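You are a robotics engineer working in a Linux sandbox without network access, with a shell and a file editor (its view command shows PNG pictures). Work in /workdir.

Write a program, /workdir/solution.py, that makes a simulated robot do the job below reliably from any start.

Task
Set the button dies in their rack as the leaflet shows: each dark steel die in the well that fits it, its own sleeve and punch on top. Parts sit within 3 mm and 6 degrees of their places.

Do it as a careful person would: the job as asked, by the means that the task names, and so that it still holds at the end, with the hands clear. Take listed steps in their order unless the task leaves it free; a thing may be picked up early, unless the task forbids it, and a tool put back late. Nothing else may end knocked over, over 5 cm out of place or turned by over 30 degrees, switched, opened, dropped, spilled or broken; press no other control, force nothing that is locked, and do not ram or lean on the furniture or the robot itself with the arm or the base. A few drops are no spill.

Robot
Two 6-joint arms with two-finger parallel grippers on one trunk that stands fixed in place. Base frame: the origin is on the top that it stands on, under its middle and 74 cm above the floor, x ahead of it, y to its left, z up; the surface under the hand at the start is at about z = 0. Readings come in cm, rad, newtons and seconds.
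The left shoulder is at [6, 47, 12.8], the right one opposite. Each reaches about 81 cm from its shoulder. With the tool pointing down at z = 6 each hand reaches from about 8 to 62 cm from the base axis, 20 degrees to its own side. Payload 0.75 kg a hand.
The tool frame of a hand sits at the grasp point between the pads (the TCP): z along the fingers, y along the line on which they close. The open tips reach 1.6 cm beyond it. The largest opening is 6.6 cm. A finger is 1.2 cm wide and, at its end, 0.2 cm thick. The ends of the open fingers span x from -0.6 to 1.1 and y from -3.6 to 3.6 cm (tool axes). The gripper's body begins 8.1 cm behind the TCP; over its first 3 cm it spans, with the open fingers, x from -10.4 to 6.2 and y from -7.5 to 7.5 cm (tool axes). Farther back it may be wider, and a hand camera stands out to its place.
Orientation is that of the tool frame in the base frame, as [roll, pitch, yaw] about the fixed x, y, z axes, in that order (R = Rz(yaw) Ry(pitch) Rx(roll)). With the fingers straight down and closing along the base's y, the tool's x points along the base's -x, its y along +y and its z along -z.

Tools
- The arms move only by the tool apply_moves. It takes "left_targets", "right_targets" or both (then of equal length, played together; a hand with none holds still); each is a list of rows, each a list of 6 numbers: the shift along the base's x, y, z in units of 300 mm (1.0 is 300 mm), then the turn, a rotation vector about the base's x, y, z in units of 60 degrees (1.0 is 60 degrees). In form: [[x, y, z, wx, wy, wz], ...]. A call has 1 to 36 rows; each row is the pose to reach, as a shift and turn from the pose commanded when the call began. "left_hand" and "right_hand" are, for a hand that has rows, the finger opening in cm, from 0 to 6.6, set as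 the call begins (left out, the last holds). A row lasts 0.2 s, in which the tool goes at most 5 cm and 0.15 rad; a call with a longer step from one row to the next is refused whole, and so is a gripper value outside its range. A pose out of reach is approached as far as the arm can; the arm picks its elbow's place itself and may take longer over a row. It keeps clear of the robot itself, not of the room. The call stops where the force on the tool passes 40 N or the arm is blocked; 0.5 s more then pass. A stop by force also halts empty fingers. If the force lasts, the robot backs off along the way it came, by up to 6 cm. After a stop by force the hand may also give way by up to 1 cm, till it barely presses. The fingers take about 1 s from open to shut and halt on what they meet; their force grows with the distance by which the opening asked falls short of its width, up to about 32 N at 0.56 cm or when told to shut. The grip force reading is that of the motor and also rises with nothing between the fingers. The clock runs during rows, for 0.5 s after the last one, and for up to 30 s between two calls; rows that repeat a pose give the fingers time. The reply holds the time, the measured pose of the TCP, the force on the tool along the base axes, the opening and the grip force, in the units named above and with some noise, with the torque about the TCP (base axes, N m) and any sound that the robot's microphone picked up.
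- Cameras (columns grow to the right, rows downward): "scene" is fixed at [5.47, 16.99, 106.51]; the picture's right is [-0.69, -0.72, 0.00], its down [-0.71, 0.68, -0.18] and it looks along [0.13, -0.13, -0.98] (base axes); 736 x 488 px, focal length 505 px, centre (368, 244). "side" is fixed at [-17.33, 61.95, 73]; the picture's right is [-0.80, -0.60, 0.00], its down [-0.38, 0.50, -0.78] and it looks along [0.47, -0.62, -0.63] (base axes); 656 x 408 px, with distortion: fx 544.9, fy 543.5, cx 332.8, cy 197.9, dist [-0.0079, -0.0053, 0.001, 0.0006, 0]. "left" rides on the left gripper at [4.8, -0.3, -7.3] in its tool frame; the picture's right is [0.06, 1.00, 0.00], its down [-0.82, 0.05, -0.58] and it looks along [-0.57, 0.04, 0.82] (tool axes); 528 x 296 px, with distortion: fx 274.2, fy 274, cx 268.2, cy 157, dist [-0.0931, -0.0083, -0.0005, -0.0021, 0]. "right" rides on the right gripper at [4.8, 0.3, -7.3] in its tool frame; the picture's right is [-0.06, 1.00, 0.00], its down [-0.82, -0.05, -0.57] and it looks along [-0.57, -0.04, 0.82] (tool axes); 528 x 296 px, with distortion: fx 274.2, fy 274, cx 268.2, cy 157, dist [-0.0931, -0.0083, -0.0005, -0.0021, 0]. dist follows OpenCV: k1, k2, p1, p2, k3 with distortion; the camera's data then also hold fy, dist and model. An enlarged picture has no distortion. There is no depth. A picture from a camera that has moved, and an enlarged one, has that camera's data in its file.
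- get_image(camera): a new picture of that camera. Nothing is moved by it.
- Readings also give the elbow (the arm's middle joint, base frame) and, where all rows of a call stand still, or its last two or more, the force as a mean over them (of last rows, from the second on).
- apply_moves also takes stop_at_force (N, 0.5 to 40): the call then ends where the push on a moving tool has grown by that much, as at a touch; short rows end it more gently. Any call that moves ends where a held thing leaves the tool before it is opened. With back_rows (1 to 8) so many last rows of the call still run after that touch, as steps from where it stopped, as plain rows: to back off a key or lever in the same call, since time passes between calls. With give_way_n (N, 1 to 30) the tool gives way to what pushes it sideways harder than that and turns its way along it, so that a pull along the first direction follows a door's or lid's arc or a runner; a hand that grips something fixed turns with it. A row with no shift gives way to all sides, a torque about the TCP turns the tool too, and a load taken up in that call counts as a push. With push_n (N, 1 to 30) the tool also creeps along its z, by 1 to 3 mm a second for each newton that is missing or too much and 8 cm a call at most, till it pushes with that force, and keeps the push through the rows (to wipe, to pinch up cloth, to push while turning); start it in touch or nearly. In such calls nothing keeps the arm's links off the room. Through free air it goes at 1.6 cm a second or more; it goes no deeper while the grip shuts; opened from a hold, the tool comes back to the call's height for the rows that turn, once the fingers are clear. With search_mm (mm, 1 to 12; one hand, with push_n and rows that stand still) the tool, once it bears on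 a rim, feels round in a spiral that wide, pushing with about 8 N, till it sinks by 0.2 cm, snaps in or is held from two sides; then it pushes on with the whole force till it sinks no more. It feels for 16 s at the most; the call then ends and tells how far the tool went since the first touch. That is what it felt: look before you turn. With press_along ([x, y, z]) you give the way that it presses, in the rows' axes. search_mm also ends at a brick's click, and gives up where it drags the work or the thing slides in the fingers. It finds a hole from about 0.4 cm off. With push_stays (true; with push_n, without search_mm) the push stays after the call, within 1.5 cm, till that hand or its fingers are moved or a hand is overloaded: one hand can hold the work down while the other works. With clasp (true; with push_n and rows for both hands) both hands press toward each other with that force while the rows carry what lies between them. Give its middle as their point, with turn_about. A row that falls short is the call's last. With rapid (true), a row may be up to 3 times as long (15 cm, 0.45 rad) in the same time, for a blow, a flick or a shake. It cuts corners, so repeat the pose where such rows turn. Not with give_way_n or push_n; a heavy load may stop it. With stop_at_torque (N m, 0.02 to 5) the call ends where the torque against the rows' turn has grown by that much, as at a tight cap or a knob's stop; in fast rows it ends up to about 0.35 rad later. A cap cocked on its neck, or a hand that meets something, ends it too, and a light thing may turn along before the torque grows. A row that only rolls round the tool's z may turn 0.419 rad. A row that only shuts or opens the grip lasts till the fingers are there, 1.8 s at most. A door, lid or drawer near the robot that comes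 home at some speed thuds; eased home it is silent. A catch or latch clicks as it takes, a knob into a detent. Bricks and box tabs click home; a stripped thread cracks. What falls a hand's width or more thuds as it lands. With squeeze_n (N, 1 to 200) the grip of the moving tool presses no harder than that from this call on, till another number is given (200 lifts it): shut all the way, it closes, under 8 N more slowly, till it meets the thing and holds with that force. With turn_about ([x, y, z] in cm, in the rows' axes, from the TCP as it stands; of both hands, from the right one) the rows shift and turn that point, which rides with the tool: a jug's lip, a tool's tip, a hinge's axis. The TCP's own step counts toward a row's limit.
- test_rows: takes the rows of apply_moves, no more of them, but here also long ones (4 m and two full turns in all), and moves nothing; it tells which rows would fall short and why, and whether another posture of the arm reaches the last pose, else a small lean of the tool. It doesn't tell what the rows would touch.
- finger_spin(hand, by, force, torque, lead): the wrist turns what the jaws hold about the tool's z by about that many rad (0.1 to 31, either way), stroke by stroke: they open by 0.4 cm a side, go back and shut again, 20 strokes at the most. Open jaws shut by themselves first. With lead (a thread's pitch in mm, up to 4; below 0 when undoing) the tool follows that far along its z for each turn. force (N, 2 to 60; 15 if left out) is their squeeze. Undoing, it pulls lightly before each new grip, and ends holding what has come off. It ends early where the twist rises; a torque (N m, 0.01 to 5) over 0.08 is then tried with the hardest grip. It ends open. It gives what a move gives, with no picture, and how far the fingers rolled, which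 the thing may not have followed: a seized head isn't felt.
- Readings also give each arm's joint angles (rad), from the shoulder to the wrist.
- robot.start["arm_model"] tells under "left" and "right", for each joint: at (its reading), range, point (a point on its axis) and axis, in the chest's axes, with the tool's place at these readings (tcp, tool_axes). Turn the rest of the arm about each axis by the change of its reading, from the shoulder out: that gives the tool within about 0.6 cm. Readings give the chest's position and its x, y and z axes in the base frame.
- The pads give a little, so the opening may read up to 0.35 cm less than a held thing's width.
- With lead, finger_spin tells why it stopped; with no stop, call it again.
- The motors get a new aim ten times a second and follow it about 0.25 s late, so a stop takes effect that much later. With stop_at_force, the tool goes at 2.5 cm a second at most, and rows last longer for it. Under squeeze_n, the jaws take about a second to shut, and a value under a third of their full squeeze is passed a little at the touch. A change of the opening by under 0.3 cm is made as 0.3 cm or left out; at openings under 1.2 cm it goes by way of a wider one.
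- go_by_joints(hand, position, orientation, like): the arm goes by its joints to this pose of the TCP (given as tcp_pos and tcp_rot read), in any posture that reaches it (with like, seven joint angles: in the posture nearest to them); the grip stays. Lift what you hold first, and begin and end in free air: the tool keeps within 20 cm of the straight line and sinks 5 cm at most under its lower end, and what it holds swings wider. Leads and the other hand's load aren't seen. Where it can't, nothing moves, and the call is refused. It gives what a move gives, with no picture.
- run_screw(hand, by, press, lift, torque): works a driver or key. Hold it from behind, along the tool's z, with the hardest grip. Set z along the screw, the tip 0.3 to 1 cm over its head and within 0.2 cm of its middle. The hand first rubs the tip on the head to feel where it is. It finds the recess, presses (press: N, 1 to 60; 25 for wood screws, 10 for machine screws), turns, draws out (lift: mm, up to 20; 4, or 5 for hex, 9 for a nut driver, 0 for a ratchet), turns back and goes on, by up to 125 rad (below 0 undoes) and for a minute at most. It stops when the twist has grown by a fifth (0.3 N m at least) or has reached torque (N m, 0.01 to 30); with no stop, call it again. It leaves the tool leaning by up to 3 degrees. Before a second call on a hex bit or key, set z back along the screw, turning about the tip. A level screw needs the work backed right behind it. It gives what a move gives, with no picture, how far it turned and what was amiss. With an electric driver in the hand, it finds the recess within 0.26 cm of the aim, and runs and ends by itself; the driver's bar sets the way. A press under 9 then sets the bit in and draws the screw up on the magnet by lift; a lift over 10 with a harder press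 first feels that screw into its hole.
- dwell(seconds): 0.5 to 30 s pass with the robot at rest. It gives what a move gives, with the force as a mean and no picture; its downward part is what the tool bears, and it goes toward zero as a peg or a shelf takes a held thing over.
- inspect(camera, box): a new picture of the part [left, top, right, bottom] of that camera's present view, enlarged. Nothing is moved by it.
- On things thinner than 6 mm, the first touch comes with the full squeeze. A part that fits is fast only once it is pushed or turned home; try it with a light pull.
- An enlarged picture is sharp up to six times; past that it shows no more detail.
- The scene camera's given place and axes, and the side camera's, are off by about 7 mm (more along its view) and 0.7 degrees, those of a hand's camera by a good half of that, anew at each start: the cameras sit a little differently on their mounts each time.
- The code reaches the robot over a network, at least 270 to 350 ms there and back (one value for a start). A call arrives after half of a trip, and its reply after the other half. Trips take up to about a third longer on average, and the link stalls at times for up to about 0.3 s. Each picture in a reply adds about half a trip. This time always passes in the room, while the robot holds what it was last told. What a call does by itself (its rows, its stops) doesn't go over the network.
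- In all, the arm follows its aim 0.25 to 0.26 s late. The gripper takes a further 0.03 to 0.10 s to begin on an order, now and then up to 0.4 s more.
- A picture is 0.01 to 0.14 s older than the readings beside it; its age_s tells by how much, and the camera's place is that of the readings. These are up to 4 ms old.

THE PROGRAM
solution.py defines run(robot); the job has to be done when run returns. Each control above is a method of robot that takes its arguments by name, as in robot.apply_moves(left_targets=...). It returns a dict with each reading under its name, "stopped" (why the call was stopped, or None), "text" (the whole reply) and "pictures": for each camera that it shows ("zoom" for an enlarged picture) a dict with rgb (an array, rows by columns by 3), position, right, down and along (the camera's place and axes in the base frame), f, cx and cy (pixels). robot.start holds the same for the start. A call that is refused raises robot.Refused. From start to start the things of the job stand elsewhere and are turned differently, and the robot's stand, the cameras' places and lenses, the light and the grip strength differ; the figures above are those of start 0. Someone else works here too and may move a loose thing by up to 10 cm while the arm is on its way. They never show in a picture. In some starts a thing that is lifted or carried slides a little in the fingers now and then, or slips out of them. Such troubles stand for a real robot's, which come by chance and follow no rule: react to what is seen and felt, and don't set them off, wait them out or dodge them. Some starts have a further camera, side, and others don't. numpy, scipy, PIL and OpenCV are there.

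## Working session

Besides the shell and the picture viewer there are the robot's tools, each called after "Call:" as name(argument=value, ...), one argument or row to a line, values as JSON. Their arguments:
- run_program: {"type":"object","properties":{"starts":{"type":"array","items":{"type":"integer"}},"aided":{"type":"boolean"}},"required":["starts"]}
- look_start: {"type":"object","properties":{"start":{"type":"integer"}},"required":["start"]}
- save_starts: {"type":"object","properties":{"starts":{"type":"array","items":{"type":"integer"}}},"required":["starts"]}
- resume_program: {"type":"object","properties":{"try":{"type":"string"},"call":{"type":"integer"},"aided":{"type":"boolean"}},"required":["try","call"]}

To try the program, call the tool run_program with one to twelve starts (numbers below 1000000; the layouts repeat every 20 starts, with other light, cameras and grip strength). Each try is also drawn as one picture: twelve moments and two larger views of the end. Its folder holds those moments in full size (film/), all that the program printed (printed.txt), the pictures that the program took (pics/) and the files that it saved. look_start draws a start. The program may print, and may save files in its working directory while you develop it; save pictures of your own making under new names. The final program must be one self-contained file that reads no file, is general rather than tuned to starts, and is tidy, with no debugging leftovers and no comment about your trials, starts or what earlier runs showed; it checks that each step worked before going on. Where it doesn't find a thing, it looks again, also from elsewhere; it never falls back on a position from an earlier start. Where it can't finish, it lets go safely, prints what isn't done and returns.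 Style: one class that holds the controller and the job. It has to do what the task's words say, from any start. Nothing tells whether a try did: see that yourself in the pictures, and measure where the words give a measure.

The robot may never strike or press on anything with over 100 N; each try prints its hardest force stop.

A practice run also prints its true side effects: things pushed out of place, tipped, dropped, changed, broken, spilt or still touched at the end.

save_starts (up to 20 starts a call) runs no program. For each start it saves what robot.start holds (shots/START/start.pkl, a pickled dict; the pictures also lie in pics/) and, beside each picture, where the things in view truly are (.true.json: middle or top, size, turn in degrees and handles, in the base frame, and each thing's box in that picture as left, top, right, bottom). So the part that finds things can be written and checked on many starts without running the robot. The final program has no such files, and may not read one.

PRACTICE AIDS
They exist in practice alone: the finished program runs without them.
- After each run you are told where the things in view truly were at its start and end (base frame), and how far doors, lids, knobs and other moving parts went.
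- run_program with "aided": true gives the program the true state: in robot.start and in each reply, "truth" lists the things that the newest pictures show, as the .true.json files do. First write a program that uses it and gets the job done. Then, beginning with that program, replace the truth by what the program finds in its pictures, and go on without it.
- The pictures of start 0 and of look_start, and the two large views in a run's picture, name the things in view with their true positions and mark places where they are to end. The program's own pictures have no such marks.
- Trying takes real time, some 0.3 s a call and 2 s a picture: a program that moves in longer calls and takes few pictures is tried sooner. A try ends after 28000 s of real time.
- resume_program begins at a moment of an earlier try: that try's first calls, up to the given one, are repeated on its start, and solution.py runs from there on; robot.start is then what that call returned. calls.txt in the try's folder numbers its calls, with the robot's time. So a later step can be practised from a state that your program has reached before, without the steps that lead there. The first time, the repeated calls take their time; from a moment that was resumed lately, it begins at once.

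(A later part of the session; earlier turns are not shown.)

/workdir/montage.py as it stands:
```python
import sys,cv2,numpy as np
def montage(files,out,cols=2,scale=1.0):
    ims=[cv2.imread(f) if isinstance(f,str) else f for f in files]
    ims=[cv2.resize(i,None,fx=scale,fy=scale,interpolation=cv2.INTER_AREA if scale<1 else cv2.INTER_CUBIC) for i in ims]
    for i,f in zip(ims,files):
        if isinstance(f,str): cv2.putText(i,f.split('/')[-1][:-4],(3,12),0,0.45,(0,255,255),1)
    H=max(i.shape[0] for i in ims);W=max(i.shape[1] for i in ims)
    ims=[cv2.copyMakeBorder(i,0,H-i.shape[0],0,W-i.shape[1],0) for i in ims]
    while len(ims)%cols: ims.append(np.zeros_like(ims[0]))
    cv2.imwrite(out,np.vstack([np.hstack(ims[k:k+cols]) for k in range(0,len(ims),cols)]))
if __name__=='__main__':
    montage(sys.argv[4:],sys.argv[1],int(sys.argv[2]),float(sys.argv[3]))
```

```bash
cd /workdir && cat runs/016_start10/trace.txt | cut -c1-210 | head -150; ls runs/016_start10; cat lib.py lg.py t9.py t13.py
```

```text
   0    0.0 STEP tiny die 1 None None true[24.1 18.2  2.9]/0 real 0
  12    8.3   survey [30.09 -2.15  3.4 ] missing [] seated 0
  12    8.3 STEP tiny die 2 [24.03 18.    2.72] 0 true[24.1 18.2  2.9]/0 real 34
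  13   37.8   travel l [30.09  6.85 13.4 ] err [-0.68 -0.05 -0.28] tilt 0
  14   39.7   fingers 2.0 2.04 0.1 [29.37  6.73 13.11]
  16   42.0   fingers 6.6 6.6 0.1 [29.37  6.7  13.12]
  19   43.6   correct l s0.82 [-0.54 -0.11  0.36] [-0.85  0.12 -2.74] [-0.34  0.16  0.15 -0.42  0.31  2.22] [-0.22 -0.37]
  21   48.1   correct l s0.79 [-0.06  0.09 -0.23] [ 0.28 -0.65 -0.26] [-0.36  0.09  0.07 -0.05  0.47  2.26] [-0.05 -0.36]
  22   51.9   travel l [24.2  17.69  7.77] err [ 0.02 -0.25  0.32] tilt 0
  26   57.0   fingers 0.0 2.47 32.4 [24.33 17.91  3.89]
  27   58.7 STEP tiny die 3 [24.03 18.    2.72] 0 true[24.3 18.2  7. ]/0 real 66
  29   64.2   !! RuntimeError('it slipped out of the fingers') true[30.3 11.2  5.1]/0
  29   64.2 STEP tiny die 4 None None true[30.3 11.2  5.1]/0 real 70
  31   73.4   travel l [22 61 27] err [0.2  0.23 0.32] tilt 0
  41   73.4   survey [30.1  -2.15  3.4 ] missing [] seated 0
  41   73.4 STEP tiny die 5 [29.92 15.11  2.61] 88 true[30.  15.3  2.5]/90 real 91
  42   88.9   travel l [30.57 14.39  9.07] err [ 0.7   0.16 -0.39] tilt 17
  43   88.9   note tiny die s0.71 [30.   15.2   2.63] 90   true[30.  15.3  2.5]/90
  43   88.9 STEP tiny die 6 [30.   15.2   2.63] 90 true[30.  15.3  2.5]/90 real 100
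  44   95.2   travel l [28.85 17.79  6.86] err [ 0.38 -0.03  0.05] tilt 38
  48  100.0   fingers 0.0 2.5 32.3 [29.71 15.73  3.64]
  49  101.6 STEP tiny die 7 [30.   15.2   2.63] 90 true[29.5 16.8  6.2]/90 real 112
  50  101.6    held s0.79 [0.35 0.01 1.21] sl54.6 true[29.5 16.8  6.2]/90
  52  115.5   travel l [39.84  9.59  6.21] err [ 0.16  0.14 -0.73] tilt 43
  53  115.5    held s0.91 [0.23 0.01 1.4 ] sl53.3 true[40.   8.7  4.5]/13
  56  121.2   fingers 4.2 4.2 0.1 [39.91  9.74  3.92]
  57  122.8 STEP tiny die 8 [39.83  8.52  2.85] 0 true[40.   9.   2.9]/0 real 139
  59  132.0   travel l [40.    8.21  7.9 ] err [-1.12 -0.54 -0.55] tilt 0
  63  137.1   fingers 0.0 2.5 33.5 [40.19  8.64  3.98]
  64  138.7 STEP tiny die 9 [39.83  8.52  2.85] 0 true[40.   8.9  6.4]/1 real 153
  65  141.6   travel l [30.62  8.86  8.16] err [-0.14 -0.18  0.24] tilt 0
  66  141.6   off [-0.17 -0.22  2.31] tilt 0.5 rack s0.89 held s0.89 [0.38 0.02 1.02] sl-0.0 true[30.4  9.1  7.3]/1
  66  141.6   correct l s0.89 [ 0.01  0.01 -0.  ] [ 0.12  0.44 -0.1 ] [-0.4   0.08  0.1  -0.14  0.36  2.27] [-0.15 -0.37]
  67  144.2     run [0.   0.05 0.26]
  68  146.2     run [-0.06 -0.01  0.  ]
  69  146.2   off [-0.07  0.06  0.34] tilt 0.4 rack s0.86 held s0.89 [0.38 0.01 1.04] sl-0.3 true[30.5  9.4  5.3]/0
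  70  148.8     run [-0.02  0.06 -0.05]
  71  150.9     run [ 0.01  0.05 -0.01]
  72  150.9   off [0.04 0.03 0.49] tilt 0.3 rack s0.86 held s0.87 [0.38 0.01 1.03] sl-0.3 true[30.7  9.3  5.5]/0
  73  153.1   sink 1.39 [-0.02 -0.02 -0.16] [0.0, -0.5, 1.6]
  74  153.1   off [ 0.02 -0.   -1.11] tilt 0.4 rack s0.86 held s0.85 [0.36 0.02 1.08] sl-0.5 true[30.6  9.3  3.9]/0
  75  155.1   fingers 3.8 3.79 0.0 [30.66  8.91  5.01]
  77  156.7   note tiny die s0.77 [30.63  9.28  3.93] 0 [0.01 0.02 0.08] SEATED true[30.6  9.3  3.9]/0
  77  156.7 STEP medium die 1 [36.01 31.68  2.78] 0 true[36.2 31.8  2.9]/0 real 178
  78  162.0   travel l [36.32 31.51  7.83] err [-0.04 -0.25  0.53] tilt 0
  82  167.0   fingers 0.0 3.53 32.2 [36.15 31.72  3.83]
  83  168.7 STEP medium die 2 [36.01 31.68  2.78] 0 true[36.4 31.8  6.7]/0 real 190
  84  173.3   travel l [30.69 -0.7   8.04] err [ 0.1  -0.01 -0.76] tilt 0
  85  173.3   off [0.06 0.03 1.19] tilt 0.6 rack s0.84 held s0.84 [0.19 0.02 0.96] sl-0.1 true[30.7 -0.4  6.2]/1
  85  173.3   correct l s0.84 [ 0.03 -0.    0.09] [-0.    0.2  -0.09] [-0.29  0.2  -0.02 -0.18  0.35  2.41] [-0.12 -0.29]
  86  175.9     run [-0.    0.05 -0.32]
  87  178.0     run [-0.04  0.   -0.02]
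  88  178.0   off [-0.03  0.02  0.39] tilt 0.0 rack s0.86 held s0.86 [0.19 0.01 0.96] sl-0.0 true[30.6 -0.4  5.4]/0
  89  180.2   sink 1.29 [-0.01 -0.01 -0.  ] [0.5, -1.2, -0.6]
  90  180.2   off [-0.03  0.01 -0.92] tilt 0.1 rack s0.86 held s0.80 [0.19 0.01 0.96] sl-0.1 true[30.6 -0.4  4.1]/0
  91  182.2   fingers 4.8 4.82 0.0 [30.64 -0.72  5.09]
  93  183.8   note medium die s0.78 [30.65 -0.52  3.89] 0 [-0.04  0.02  0.04] SEATED true[30.6 -0.4  3.9]/0
  93  183.8 STEP giant die 1 [ 30.21 -21.56   2.83] 0 true[ 30.  -21.4   2.9]/0 real 210
  95  192.9   travel l [22 61 27] err [-0.15 -0.48  0.63] tilt 0
  96  198.8   travel r [ 30.1  -11.15  13.4 ] err [-0.48 -0.34 -0.12] tilt 0
  97  200.6   fingers 2.0 2.02 0.1 [ 29.63 -11.48  13.32]
  99  202.9   fingers 6.6 6.58 0.0 [ 29.63 -11.45  13.3 ]
 102  204.6   correct r s0.78 [ 0.61  0.08 -0.33] [-1.01 -2.15 -1.92] [ 0.15 -0.13 -0.11  2.03  0.57 -2.07] [ 0.81 -0.6 ]
 104  209.2   correct r s0.77 [ 0.16 -0.11 -0.08] [-0.65 -0.32 -0.29] [ 0.19 -0.12 -0.11  2.36  0.38 -2.24] [ 0.85 -0.72]
 105  212.8   travel r [ 30.39 -21.26   7.88] err [0.13 0.02 0.06] tilt 0
 109  218.2   fingers 0.0 4.54 33.1 [ 30.38 -21.42   3.89]
 110  219.8 STEP giant die 2 [ 30.21 -21.56   2.83] 0 true[ 30.  -21.4   6.6]/0 real 245
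 111  222.7   travel r [ 30.76 -12.18   8.09] err [-0.14  0.02 -0.18] tilt 0
 112  222.7   off [-0.19  0.13  1.85] tilt 0.9 rack s0.80 held s0.82 [0.16 0.   0.97] sl0.1 true[ 30.4 -12.1   6.9]/1
 112  222.7   correct r s0.80 [ 0.07 -0.11  0.02] [-0.07 -0.54 -0.18] [ 0.26 -0.07 -0.15  2.53  0.4  -2.3 ] [ 0.93 -0.73]
 113  225.3     run [-0.04 -0.07 -0.32]
 114  227.3     run [-0.01  0.03  0.11]
 115  227.3   off [-0.08  0.    0.46] tilt 0.4 rack s0.77 held s0.80 [ 0.17 -0.    0.98] sl-0.3 true[ 30.5 -12.2   5.5]/0
 116  229.9     run [-0.05 -0.01  0.1 ]
 117  229.9   off [-0.06  0.    0.54] tilt 0.3 rack s0.77 held s0.81 [ 0.17 -0.    0.97] sl-0.3 true[ 30.6 -12.2   5.6]/0
 118  232.3   sink 1.44 [-0.02 -0.02 -0.1 ] [1.1, 0.6, -0.3]
 119  232.3   off [-0.04 -0.09 -0.94] tilt 0.2 rack s0.79 held s0.82 [ 0.18 -0.01  0.98] sl-0.5 true[ 30.6 -12.3   4.1]/0
 120  234.3   fingers 5.8 5.83 0.1 [ 30.74 -12.21   5.07]
 122  235.9   note giant die s0.80 [ 30.74 -12.41   3.85] 0 [-0.02 -0.07  0.  ] SEATED true[ 30.6 -12.2   3.9]/0
 122  235.9 STEP small die 1 [ 38.3  -28.29   2.87] 0 true[ 38.  -28.2   2.9]/0 real 269
 123  241.2   travel r [ 37.83 -28.57   7.9 ] err [0.14 0.02 0.36] tilt 10
 128  247.3   fingers 0.0 3.0 32.9 [ 38.67 -28.09   3.92]
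 129  249.0 STEP small die 2 [ 38.3  -28.29   2.87] 0 true[ 37.7 -28.4   6.8]/0 real 280
 130  253.8   travel r [30.65  4.82  8.07] err [-0.38  0.   -0.89] tilt 10
 131  253.8   off [-0.29 -0.03  1.18] tilt 1.2 rack s0.78 held s0.85 [ 0.38 -0.    0.93] sl-9.8 true[30.3  4.7  6.2]/1
 131  253.8   correct r s0.78 [-0.17  0.01 -0.07] [ 0.24 -0.41 -0.47] [-0.09 -0.16 -0.04  2.62  0.47 -2.78] [ 0.79 -0.54]
 132  256.5     run [-0.28  0.03 -0.31]
 133  258.6     run [-0.03 -0.08 -0.25]
 134  260.6     run [ 0.03  0.01 -0.19]
 135  260.6   off [ 0.01 -0.04  0.27] tilt 0.4 rack s0.77 held s0.83 [0.4 0.  0.9] sl-9.9 true[30.6  4.7  5.3]/0
 136  262.8   sink 1.17 [-0.01  0.02  0.3 ] [0.2, 0.6, 0.2]
 137  262.8   off [-0.01  0.01 -0.64] tilt 0.2 rack s0.77 held s0.84 [ 0.4  -0.    0.89] sl-9.7 true[30.6  4.8  4.3]/0
 138  264.8   fingers 4.3 4.3 0.0 [30.61  4.84  5.25]
 140  266.4   note small die s0.84 [30.64  4.62  3.89] 0 [-0.01  0.01  0.04] SEATED true[30.6  4.7  3.9]/0
 140  266.4 STEP large die 1 [ 42.18 -21.77   2.79] 0 true[ 41.9 -21.7   2.9]/0 real 305
 141  270.9   travel r [ 42.27 -21.43   7.84] err [ 0.16 -0.06  0.59] tilt 0
 146  277.0   fingers 0.0 4.03 32.7 [ 42.26 -21.41   4.09]
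 147  278.7 STEP large die 2 [ 42.18 -21.77   2.79] 0 true[ 41.8 -21.8   6.5]/1 real 317
 148  282.3   travel r [30.72 -6.    8.21] err [-0.07  0.07 -0.06] tilt 0
 149  282.3   off [-0.06 -0.01  1.9 ] tilt 0.2 rack s0.78 held s0.80 [0.28 0.   1.15] sl0.2 true[30.5 -6.1  6.9]/0
 149  282.3   correct r s0.78 [-0.   -0.    0.04] [-0.06 -0.22  0.01] [-0.1  -0.14 -0.03  2.67  0.45 -2.8 ] [ 0.81 -0.54]
 150  285.0     run [-0.1  -0.05  0.03]
 151  287.1     run [ 0.17 -0.02  0.03]
 152  289.1     run [ 0.1  -0.1  -0.06]
 153  291.1     run [-0.14 -0.05 -0.02]
 154  293.1     run [-0.07  0.01 -0.03]
 155  293.1   off [-0.06 -0.    0.47] tilt 0.3 rack s0.79 held s0.85 [ 0.29 -0.    1.14] sl-0.1 true[30.5 -6.1  5.5]/0
 156  295.4   sink 1.37 [ 0.05  0.01 -0.06] [-0.1, 0.7, -0.8]
 157  295.4   off [-0.04 -0.01 -0.96] tilt 0.2 rack s0.78 held s0.84 [ 0.3  -0.    1.12] sl-0.0 true[30.5 -6.1  4.1]/0
 158  297.4   fingers 5.3 5.33 0.2 [30.71 -5.92  5.16]
 160  299.0   note large die s0.80 [30.69 -6.21  3.86] 0 [-0.03 -0.02  0.01] SEATED true[30.5 -6.1  3.9]/0
 160  299.0 STEP medium sleeve 1 [ 23.59 -33.6    2.41] 0 true[ 23.3 -33.4   2.4]/0 real 343
 161  305.7   travel r [ 23.94 -33.6    7.51] err [ 0.24 -0.04  0.77] tilt 0
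 166  311.6   fingers 0.0 3.43 32.6 [ 23.96 -33.63   3.5 ]
 167  313.3 STEP medium sleeve 2 [ 23.59 -33.6    2.41] 0 true[ 23.5 -33.4   6.7]/1 real 356
 168  319.3   travel r [30.68 -0.24  9.78] err [-0.25  0.09 -1.82] tilt 0
 169  319.3   off [-0.3   0.12  0.26] tilt 2.0 rack s0.79 held s0.85 [0.22 0.   1.07] sl-0.0 true[30.3 -0.3  6.9]/2
 169  319.3   correct r s0.79 [-0.01  0.03 -0.08] [ 0.09 -0.29 -0.13] [-0.12 -0.2  -0.    2.69  0.53 -2.85] [ 0.83 -0.52]
 170  322.0     run [-0.01 -0.05 -1.3 ]
 171  324.1     run [-0.01 -0.14 -0.01]
 172  326.1     run [ 0.02 -0.05 -0.1 ]
 173  326.1   off [ 0.02 -0.09  0.44] tilt 0.6 rack s0.76 held s0.84 [0.24 0.   1.06] sl0.1 true[30.6 -0.5  7.1]/0
 174  328.7     run [-0.02 -0.05 -0.09]
 175  328.7   off [-0.02 -0.06  0.29] tilt 0.4 rack s0.75 held s0.85 [ 0.23 -0.    1.06] sl0.1 true[30.6 -0.5  6.9]/0
 176  330.9   sink 1.19 [-0.   -0.04  0.14] [0.4, 1.6, 0.7]
 177  330.9   off [-0.02 -0.07 -0.78] tilt 0.3 rack s0.77 held s0.84 [0.24 0.01 1.05] sl0.2 true[30.6 -0.5  5.9]/0
 178  333.3   fingers 4.8 4.82 0.0 [30.66 -0.37  6.85]
 180  335.0   note medium sleeve s0.81 [30.65 -0.62  5.88] 0 [-0.03 -0.08  0.08] SEATED true[30.5 -0.5  5.8]/0
 180  335.0 STEP large sleeve 1 [ 30.21 -28.32   2.56] 0 true[ 30.  -28.2   2.4]/0 real 389
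 181  340.1   travel r [ 30.46 -28.07   7.66] err [0.21 0.13 0.88] tilt 0
 187  347.2   fingers 0.0 3.91 32.9 [ 30.65 -28.     3.55]
 188  348.9 STEP large sleeve 2 [ 30.21 -28.32   2.56] 0 true[ 30.1 -28.2   6.5]/0 real 401
 189  352.5   travel r [30.72 -5.75  9.78] err [-0.18 -0.11 -0.68] tilt 0
 190  352.5   off [-0.18 -0.09  1.34] tilt 0.9 rack s0.79 held s0.86 [0.43 0.   1.09] sl0.2 true[30.4 -6.2  8. ]/1
 190  352.5   correct r s0.79 [-0.01 -0.02 -0.03] [-0.11 -0.3   0.08] [-0.13 -0.2  -0.03  2.73  0.52 -2.85] [ 0.85 -0.53]
 191  355.3     run [-0.12  0.13 -0.72]
 192  357.3     run [-0.04 -0.09 -0.18]
 193  359.4     run [0.04 0.05 0.02]
 194  361.4     run [ 0.16 -0.06  0.08]
 195  363.4     run [-0.08 -0.01  0.14]
 196  363.4   off [-0.08 -0.01  0.6 ] tilt 0.5 rack s0.78 held s0.85 [ 0.43 -0.    1.08] sl0.1 true[30.5 -6.1  7.2]/0
 197  366.1     run [-0.1  -0.03  0.05]
 198  368.2     run [-0.06 -0.02 -0.02]
 199  370.2     run [ 0.05 -0.01  0.01]
 200  370.2   off [ 0.04 -0.01  0.45] tilt 0.4 rack s0.79 held s0.85 [ 0.44 -0.    1.07] sl0.1 true[30.6 -6.1  7.1]/0
 201  372.4   sink 1.35 [-0.05  0.02  0.04] [0.7, 0.1, 6.7]
 202  372.4   off [-0.01  0.01 -0.86] tilt 0.6 rack s0.78 held s0.86 [0.43 0.   1.07] sl0.3 true[30.6 -6.1  5.8]/0
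 203  374.4   fingers 5.3 5.3 0.1 [30.73 -5.78  6.82]
 205  376.1   note large sleeve s0.83 [30.73 -6.18  5.88] 0 [0.01 0.01 0.08] SEATED true[30.6 -6.1  5.8]/0
 205  376.1 STEP giant sleeve 1 [20.52  0.66  2.39] 0 true[20.5  0.9  2.4]/0 real 440
calls.txt
film
film.png
log.pkl
pics
printed.txt
solution.py
trace.txt
import pickle,glob,time,sys
for _f in sorted(glob.glob('/workdir/dev/[a-w]_*.py')): exec(compile(open(_f).read(),_f,'exec'))
from montage import montage
np.set_printoptions(precision=2,suppress=True,linewidth=200)
def tname(k,i): return SIZES[i]+{'die':' button die','sleeve':' die sleeve','punch':' die punch'}[k]
NAMES={tname(k,i):(k,i) for k in KINDS for i in range(5)}
def surveys():
    return {int(d.split('start')[1][:2]):d for d in sorted(glob.glob('/workdir/runs/01[23]_start*/survey.pkl'))}
def draw(view,P,scale=1,txt='',crop=None,col=(0,255,0),gain=1):
    im=cv2.resize(np.clip(view.rgb[...,::-1]*gain,0,255).astype(np.uint8),None,fx=scale,fy=scale,interpolation=cv2.INTER_CUBIC)
    uv=(project(view,P)+.5)*scale-.5
    for u,v in uv: cv2.circle(im,(int(round(u*4)),int(round(v*4))),3,col,-1,shift=2)
    if crop:
        c=np.round((uv.max(0)+uv.min(0))/2).astype(int)+crop; im=cv2.copyMakeBorder(im,crop,crop,crop,crop,0); c=np.clip(c,crop,np.array(im.shape[1::-1])-crop); im=im[c[1]-crop:c[1]+crop,c[0]-crop:c[0]+crop].copy()
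    cv2.putText(im,txt,(3,14),0,.45,(0,255,255),1); return im

def mosaic(T):
    return make_view({**T[0],'rgb':np.hstack([np.vstack([T[0]['rgb'],T[1]['rgb']]),np.vstack([T[2]['rgb'],T[3]['rgb']])])})

def rack_truth(T):
    if 'die rack' in T: return np.array(T['die rack']['centre'])+Z*1.1
    return np.r_[np.round(np.array(T['small t-shirt']['centre'][:2])+[-3.8,48]),3.4]
from lib import *
def load(run): return pickle.load(open(f'/workdir/runs/{run}/log.pkl','rb'))
def view_of(e):
    v=Record(eye=e['eye'],axes=e['axes'],f=e['f'],centre=e['centre'],floor=e['floor'],rgb=cv2.imdecode(e['jpg'],1),maps={},mask=None)
    v.mask=finger_mask(v,*e['tool'],e['width']); return v
def pic(e,over=True):
    v=view_of(e); P=np.zeros((0,3))
    if over:
        if 'heldfit' in e: P=np.vstack([P,part_edges(e['parts'][e['held']])(v,e['heldfit'].R,e['heldfit'].t)[0][::2]])
        if 'rackfit' in e: P=np.vstack([P,rack_edges([p for p in e['parts'] if p.seated])(v,e['rackfit'].R,e['rackfit'].t)[0][::3]])
    return draw(v,P,1,f"{e['n']} {e['tag']} {e['hand'][0]}")
if __name__=='__main__':
    L=load(sys.argv[1]); ns=eval(sys.argv[2]); montage([pic(e,len(sys.argv)<6) for e in L if e['n'] in ns],'/workdir/view/a.png',int(sys.argv[3]),float(sys.argv[4]))
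from lib import *
cv2.setNumThreads(1)
def mkarms(): return [Record(hand=h,eye=np.array([4.8,0,-7.3]),error=np.zeros(8),parked=False) for h in SIDE]
for n in eval(sys.argv[1]):
    rack,tb,parts,T=pickle.load(open(f'cache/w{n}.pkl','rb')); arms=mkarms(); t0=time.time(); out=[]; relays=0
    parts.sort(key=lambda p:(KINDS.index(p.kind),p.size))
    for p in parts:
        if tilt_of(p.R)<.1: p.R=np.eye(3)
    for part in parts:
        msg=f'{part.kind}{part.size}({part.t[0]:.0f},{part.t[1]:.0f},{np.degrees(tilt_of(part.R)):.0f})'; show=False
        for step in range(5):
            room=height_map(tb,rack,[p for p in parts if p is not part]); g=plan_grasp(arms,room,rack,part)
            if not g: msg+=' NOGRASP'; show=True; break
            a=g.arm; a.part=part; a.grip=g.grip; cr=cramp(room,gripper_hull(g.width)@g.R.T+g.p)
            msg+=f' {a.hand[0]}:sl{np.degrees(slant_of(g.grip)):.0f} roll{np.degrees(np.arcsin(g.R[2,1])):.0f} c{g.cost:.1f}/{cr}'
            show|=cr>1 or abs(slant_of(g.grip))>.1
            hull=gripper_hull(g.width); park=(np.array([22,61*SIDE[a.hand],27.]),down(.7*SIDE[a.hand])); hov=(g.p-4*g.R[:,2],g.R)
            if not plan_path(a,height_map(tb,rack,parts),hull,park,hov): msg+=' NOPATH1'; show=True
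            hull=np.vstack([gripper_hull(grip_width(part)),part_hull(part,g.grip)])
            if can_seat(a,rack,part,g.grip):
                if not plan_path(a,room,hull,hov,seat_pose(a,rack,part,g.grip,2)): msg+=' NOPATH2'; show=True
                break
            sd=plan_set_down(a,arms,room,rack); relays+=1
            if not sd: msg+=' NOSET'; show=True; break
            if not plan_path(a,room,hull,hov,(sd.p+3*Z,sd.R)): msg+=' NOPATH3'; show=True
            part.R,part.t=sd.after.R,sd.after.t; msg+=f' >({part.t[0]:.0f},{part.t[1]:.0f},{np.degrees(tilt_of(part.R)):.0f}|{np.degrees(tilt_of(sd.R@g.grip.R)):.0f})'
        if show or step>1: out.append(msg)
        part.R,part.t=np.eye(3),seat_of(rack,part)
    print(n,rack.t[:2],'relays',relays,'t%.0f'%(time.time()-t0),*['\n    '+m for m in out],flush=True)
from lib import *
for run in ('007_start0','007_start7','008_start0'):
  try: L=pickle.load(open(f'runs/{run}/log.pkl','rb'))
  except Exception as e: print(run,e); continue
  for h in SIDE:
    G=[e for e in L if isinstance(e,dict) and e.get('tag')=='go' and e['h']==h and not e['r']['stopped'] and 'qc' in e]
    if len(G)<10: continue
    q1=np.array([e['q1'] for e in G]); q0=np.array([e['q0'] for e in G]); qc=np.array([e['qc'] for e in G]); w=np.array([e['r'][h+'_grip_force']>5 for e in G])
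    P=np.array([forward(h,q)[0] for q in q1]); rad=np.hypot(P[:,0]-6,P[:,1]-47*SIDE[h])
    for j in range(6):
        m=(np.abs(q1-q0)[:,j]>0.01)&(P[:,2]>7); sg=np.sign(q1-q0)[m,j]; y=(q1-qc)[m,j]*1000
        A=np.c_[np.ones(m.sum()),(rad[m]-45)/20,sg,sg*(rad[m]-45)/20,w[m]]; c=np.linalg.lstsq(A,y,rcond=None)[0]
        print(run,h,j,m.sum(),c,'res %.1f'%np.std(y-A@c))
```

```bash
cd /workdir && cat runs/016_start10/trace.txt | cut -c1-190 | sed -n 150,400p | grep -E "STEP|travel|!!|note|survey"; python3 t13.py
```

```text
 205  376.1 STEP giant sleeve 1 [20.52  0.66  2.39] 0 true[20.5  0.9  2.4]/0 real 440
 206  381.9   travel r [20.83  0.83  7.49] err [-0.13  0.25  0.04] tilt 0
 211  388.6 STEP giant sleeve 2 [20.52  0.66  2.39] 0 true[20.5  0.8  6.1]/1 real 452
 212  393.6   travel r [ 30.76 -12.1    9.63] err [0.11 0.18 0.46] tilt 0
 225  412.4   note giant sleeve s0.83 [ 30.75 -12.35   5.85] 0 [-0.02 -0.    0.05] SEATED true[ 30.5 -12.2   5.8]/0
 225  412.4 STEP tiny sleeve 1 [41.52 15.02  2.43] 0 true[41.6 15.1  2.4]/0 real 484
 227  422.0   travel r [ 22 -61  27] err [ 0.12 -0.65  0.53] tilt 0
 228  429.3   travel l [41.61 14.68  7.53] err [ 0.57  0.51 -0.39] tilt 0
 234  436.9 STEP tiny sleeve 2 [41.52 15.02  2.43] 0 true[41.5 15.2  6. ]/0 real 505
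 235  439.5   travel l [30.62  9.01  9.49] err [0.04 0.04 0.06] tilt 0
 245  453.1   note tiny sleeve s0.82 [30.6   9.24  5.91] 0 [-0.02 -0.02  0.11] SEATED true[30.6  9.3  5.8]/0
 245  453.1 STEP small sleeve 1 [23.77 24.37  2.32] 0 true[23.9 24.6  2.4]/0 real 529
 246  457.4   travel l [24.02 24.12  7.42] err [ 0.1  -0.08  0.66] tilt 0
 252  465.2 STEP small sleeve 2 [23.77 24.37  2.32] 0 true[23.8 24.4  6.5]/1 real 542
 253  469.2   travel l [30.65  4.38  9.62] err [ 0.    0.02 -0.81] tilt 0
 262  480.1   note small sleeve s0.82 [30.68  4.58  5.82] 0 [ 0.03 -0.03  0.02] SEATED true[30.6  4.7  5.8]/0
 262  480.1 STEP large punch 1 [20.76 30.65  2.76] 0 true[21.  31.   2.6]/0 real 566
 263  485.6   travel l [20.38 31.03  8.5 ] err [ 0.04 -0.15  0.89] tilt 10
 268  492.3 STEP large punch 2 [20.76 30.65  2.76] 0 true[20.7 31.2  6.7]/1 real 579
 269  498.6   travel l [30.72 -6.22 12.23] err [ 0.76  0.1  -1.93] tilt 10
 287  526.4   note large punch s0.84 [30.71 -6.18  7.15] 0 [-0.01  0.02  0.1 ] SEATED true[30.6 -6.1  7.1]/0
 287  526.4 STEP medium punch 1 [34.37 17.73  2.68] 0 true[34.5 17.9  2.6]/0 real 625
 288  531.2   travel l [34.61 17.48  8.43] err [-0.14  0.07  0.65] tilt 0
 294  538.9 STEP medium punch 2 [34.37 17.73  2.68] 0 true[34.6 17.9  6.4]/0 real 637
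 295  542.8   travel l [30.69 -0.74 12.04] err [ 0.06 -0.14 -0.39] tilt 0
 324  590.6   note medium punch s0.78 [30.67 -0.49  7.12] 0 [-0.02  0.05  0.07] SEATED true[30.6 -0.4  7.1]/0
 324  590.6 STEP tiny punch 1 [40.82 -8.46  2.63] 0 true[40.7 -8.4  2.6]/0 real 696
 326  600.0   travel l [22 61 27] err [-0.12 -0.42  0.63] tilt 0
 327  607.2   travel r [40.91 -8.13  8.38] err [-0.55  0.11 -0.54] tilt 0
 332  613.5 STEP tiny punch 2 [40.82 -8.46  2.63] 0 true[40.7 -8.4  6.3]/1 real 718
 334  620.1   travel r [20.65  5.71  6.9 ] err [-0.17 -0.1  -0.25] tilt 1
 339  626.8 STEP tiny punch 3 [20.65  5.19  2.6 ] 0 true[20.5  5.6  2.6]/0 real 732
 341  635.5   travel r [ 22 -61  27] err [ 0.15 -0.35  0.8 ] tilt 0
 342  642.6   travel l [20.74  4.85  8.35] err [ 0.69  0.26 -0.1 ] tilt 0
 348  652.3   !! RuntimeError('it slipped out of the fingers') true[20.5  5.5  2.6]/0
 348  652.3 STEP tiny punch 4 None None true[20.5  5.5  2.6]/0 real 749
 349  659.1   travel l [22 61 27] err [ 0.21 -0.2   0.36] tilt 0
 359  659.1   survey [30.11 -2.17  3.4 ] missing [] seated 11
 359  659.1 STEP tiny sleeve 3 [36.12  3.97  2.58] 92 true[36.2  4.1  2.5]/90 real 768
 360  677.3   travel l [36.85  4.63  9.04] err [ 0.35  0.05 -0.15] tilt 17
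 361  677.3   note tiny sleeve s0.69 [36.21  3.97  2.48] 88   true[36.2  4.1  2.5]/90
 361  677.3 STEP tiny sleeve 4 [36.21  3.97  2.48] 88 true[36.2  4.1  2.5]/90 real 777
 361  677.3   !! RuntimeError('no hand can get at it') true[36.2  4.1  2.5]/90
 361  677.3 STEP tiny sleeve 7 [36.21  3.97  2.48] 88 true[36.2  4.1  2.5]/90 real 777
 362  679.9   travel l [36.94  4.62  8.94] err [ 0.17 -0.02 -0.65] tilt 17
 363  679.9   note tiny sleeve s0.69 [36.25  3.97  2.36] 88   true[36.2  4.1  2.5]/90
 363  679.9 STEP tiny sleeve 8 [36.25  3.97  2.36] 88 true[36.2  4.1  2.5]/90 real 779
 363  679.9   !! RuntimeError('no hand can get at it') true[36.2  4.1  2.5]/90
 363  679.9 STEP tiny sleeve 11 [36.25  3.97  2.36] 88 true[36.2  4.1  2.5]/90 real 780
 364  682.5   travel l [36.98  4.62  8.82] err [-0.    0.01 -0.4 ] tilt 17
 365  682.5   note tiny sleeve s0.69 [36.23  3.97  2.42] 87   true[36.2  4.1  2.5]/90
 365  682.5 STEP tiny sleeve 12 [36.23  3.97  2.42] 87 true[36.2  4.1  2.5]/90 real 782
 365  682.5   !! RuntimeError('no hand can get at it') true[36.2  4.1  2.5]/90
 365  682.5 STEP small punch 1 [ 39.22 -13.28   2.75] 0 true[ 39.1 -13.2   2.6]/0 real 782
 366  690.1   travel l [22 61 27] err [-0.03 -0.59 -0.04] tilt 0
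 367  696.2   travel r [ 38.75 -13.55   8.48] err [-0.33  0.04  0.11] tilt 10
 372  702.9 STEP small punch 2 [ 39.22 -13.28   2.75] 0 true[ 38.7 -13.5   6.4]/0 real 798
 373  707.4   travel r [30.65  4.62 12.11] err [-0.17  0.08 -0.39] tilt 10
 384  722.4   note small punch s0.89 [30.58  4.56  7.23] 0 [-0.07 -0.03  0.18] SEATED true[30.5  4.8  7.1]/0
 384  722.4 STEP giant punch 1 [ 29.49 -36.13   2.72] 0 true[ 29.2 -36.    2.6]/0 real 817
 386  733.6   travel r [ 29.58 -36.47   8.47] err [-0.03 -0.2   0.75] tilt 0
 392  741.3 STEP giant punch 2 [ 29.49 -36.13   2.72] 0 true[ 29.2 -36.2   6.7]/0 real 830
 394  752.2   travel r [ 30.79 -11.93  11.99] err [ 0.24 -0.05 -0.93] tilt 0
 407  770.0   note giant punch s0.81 [ 30.8  -12.34   7.16] 0 [0.01 0.02 0.11] SEATED true[ 30.6 -12.2   7.1]/0
 409  779.8   travel r [ 22 -61  27] err [ 0.16 -0.47  0.47] tilt 0
 419  779.8   survey [30.1  -2.16  3.4 ] missing [] seated 13
008_start0 left 0 13 [ 0.02  0.32 -1.46 -1.   -3.54] res 3.3
008_start0 left 1 30 [  9.41  11.22 -14.52  -0.73  -0.74] res 4.2
008_start0 left 2 38 [-5.98 -0.6  -6.36  2.14  0.07] res 4.7
008_start0 left 3 4 [-550.98 -531.73  553.89  531.9  1330.3 ] res 0.0
008_start0 left 4 44 [21.8  -2.46 -3.87  1.86  1.09] res 3.6
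008_start0 left 5 12 [-5.21  2.66 -2.59 -1.72 -0.21] res 3.9
008_start0 right 0 11 [-0.51  1.22 -2.63 -2.62  1.21] res 2.1
008_start0 right 1 42 [  0.47  -4.48 -10.29   5.93  -7.92] res 19.4
008_start0 right 2 50 [14.53 44.15  5.23  8.2  18.3 ] res 41.1
008_start0 right 3 2 [-0.21 -0.12  3.4  -0.25  0.  ] res 0.0
008_start0 right 4 47 [  9.99 -24.7    0.52  -0.85  -6.71] res 20.6
008_start0 right 5 14 [-4.83  6.32 -0.66  1.54  0.81] res 3.3
```

```bash
cd /workdir && sed -n '/^ 332/,/^ 349/p' runs/016_start10/trace.txt | cut -c1-190; sed -n '25,31p;343,350p' runs/016_start10/calls.txt | cut -c1-260; cat runs/016_start10/printed.txt | head -20
```

```text
 332  613.5 STEP tiny punch 2 [40.82 -8.46  2.63] 0 true[40.7 -8.4  6.3]/1 real 718
 333  613.5    held s0.74 [0.54 0.   1.79] sl-0.6 true[40.7 -8.4  6.3]/1
 334  620.1   travel r [20.65  5.71  6.9 ] err [-0.17 -0.1  -0.25] tilt 1
 335  620.1    held s0.79 [0.56 0.01 1.77] sl-0.5 true[20.4  5.3  4.8]/0
 338  625.1   fingers 3.8 3.84 0.0 [20.58  5.76  4.46]
 339  626.8 STEP tiny punch 3 [20.65  5.19  2.6 ] 0 true[20.5  5.6  2.6]/0 real 732
 341  635.5   travel r [ 22 -61  27] err [ 0.15 -0.35  0.8 ] tilt 0
 342  642.6   travel l [20.74  4.85  8.35] err [ 0.69  0.26 -0.1 ] tilt 0
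 346  647.6   fingers 0.0 2.06 33.0 [20.55  5.22  4.13]
 348  652.3   !! RuntimeError('it slipped out of the fingers') true[20.5  5.5  2.6]/0
 348  652.3 STEP tiny punch 4 None None true[20.5  5.5  2.6]/0 real 749
 349  659.1   travel l [22 61 27] err [ 0.21 -0.2   0.36] tilt 0
25 55.4 s apply_moves
26 57.0 s apply_moves
27 58.7 s apply_moves
28 61.9 s apply_moves
29 64.2 s dwell
30 71.7 s apply_moves
31 73.4 s apply_moves
343 642.9 s inspect
344 644.4 s apply_moves
345 646.0 s apply_moves
346 647.6 s apply_moves
347 649.9 s apply_moves
348 652.3 s dwell
349 659.1 s apply_moves
350 659.5 s get_image
64 s: it slipped out of the fingers
652 s: it slipped out of the fingers
677 s: no hand can get at it
680 s: no hand can get at it
682 s: no hand can get at it
Not in the rack: tiny sleeve, tiny punch
calls 419 looks 100 real 871 cpu 47
```

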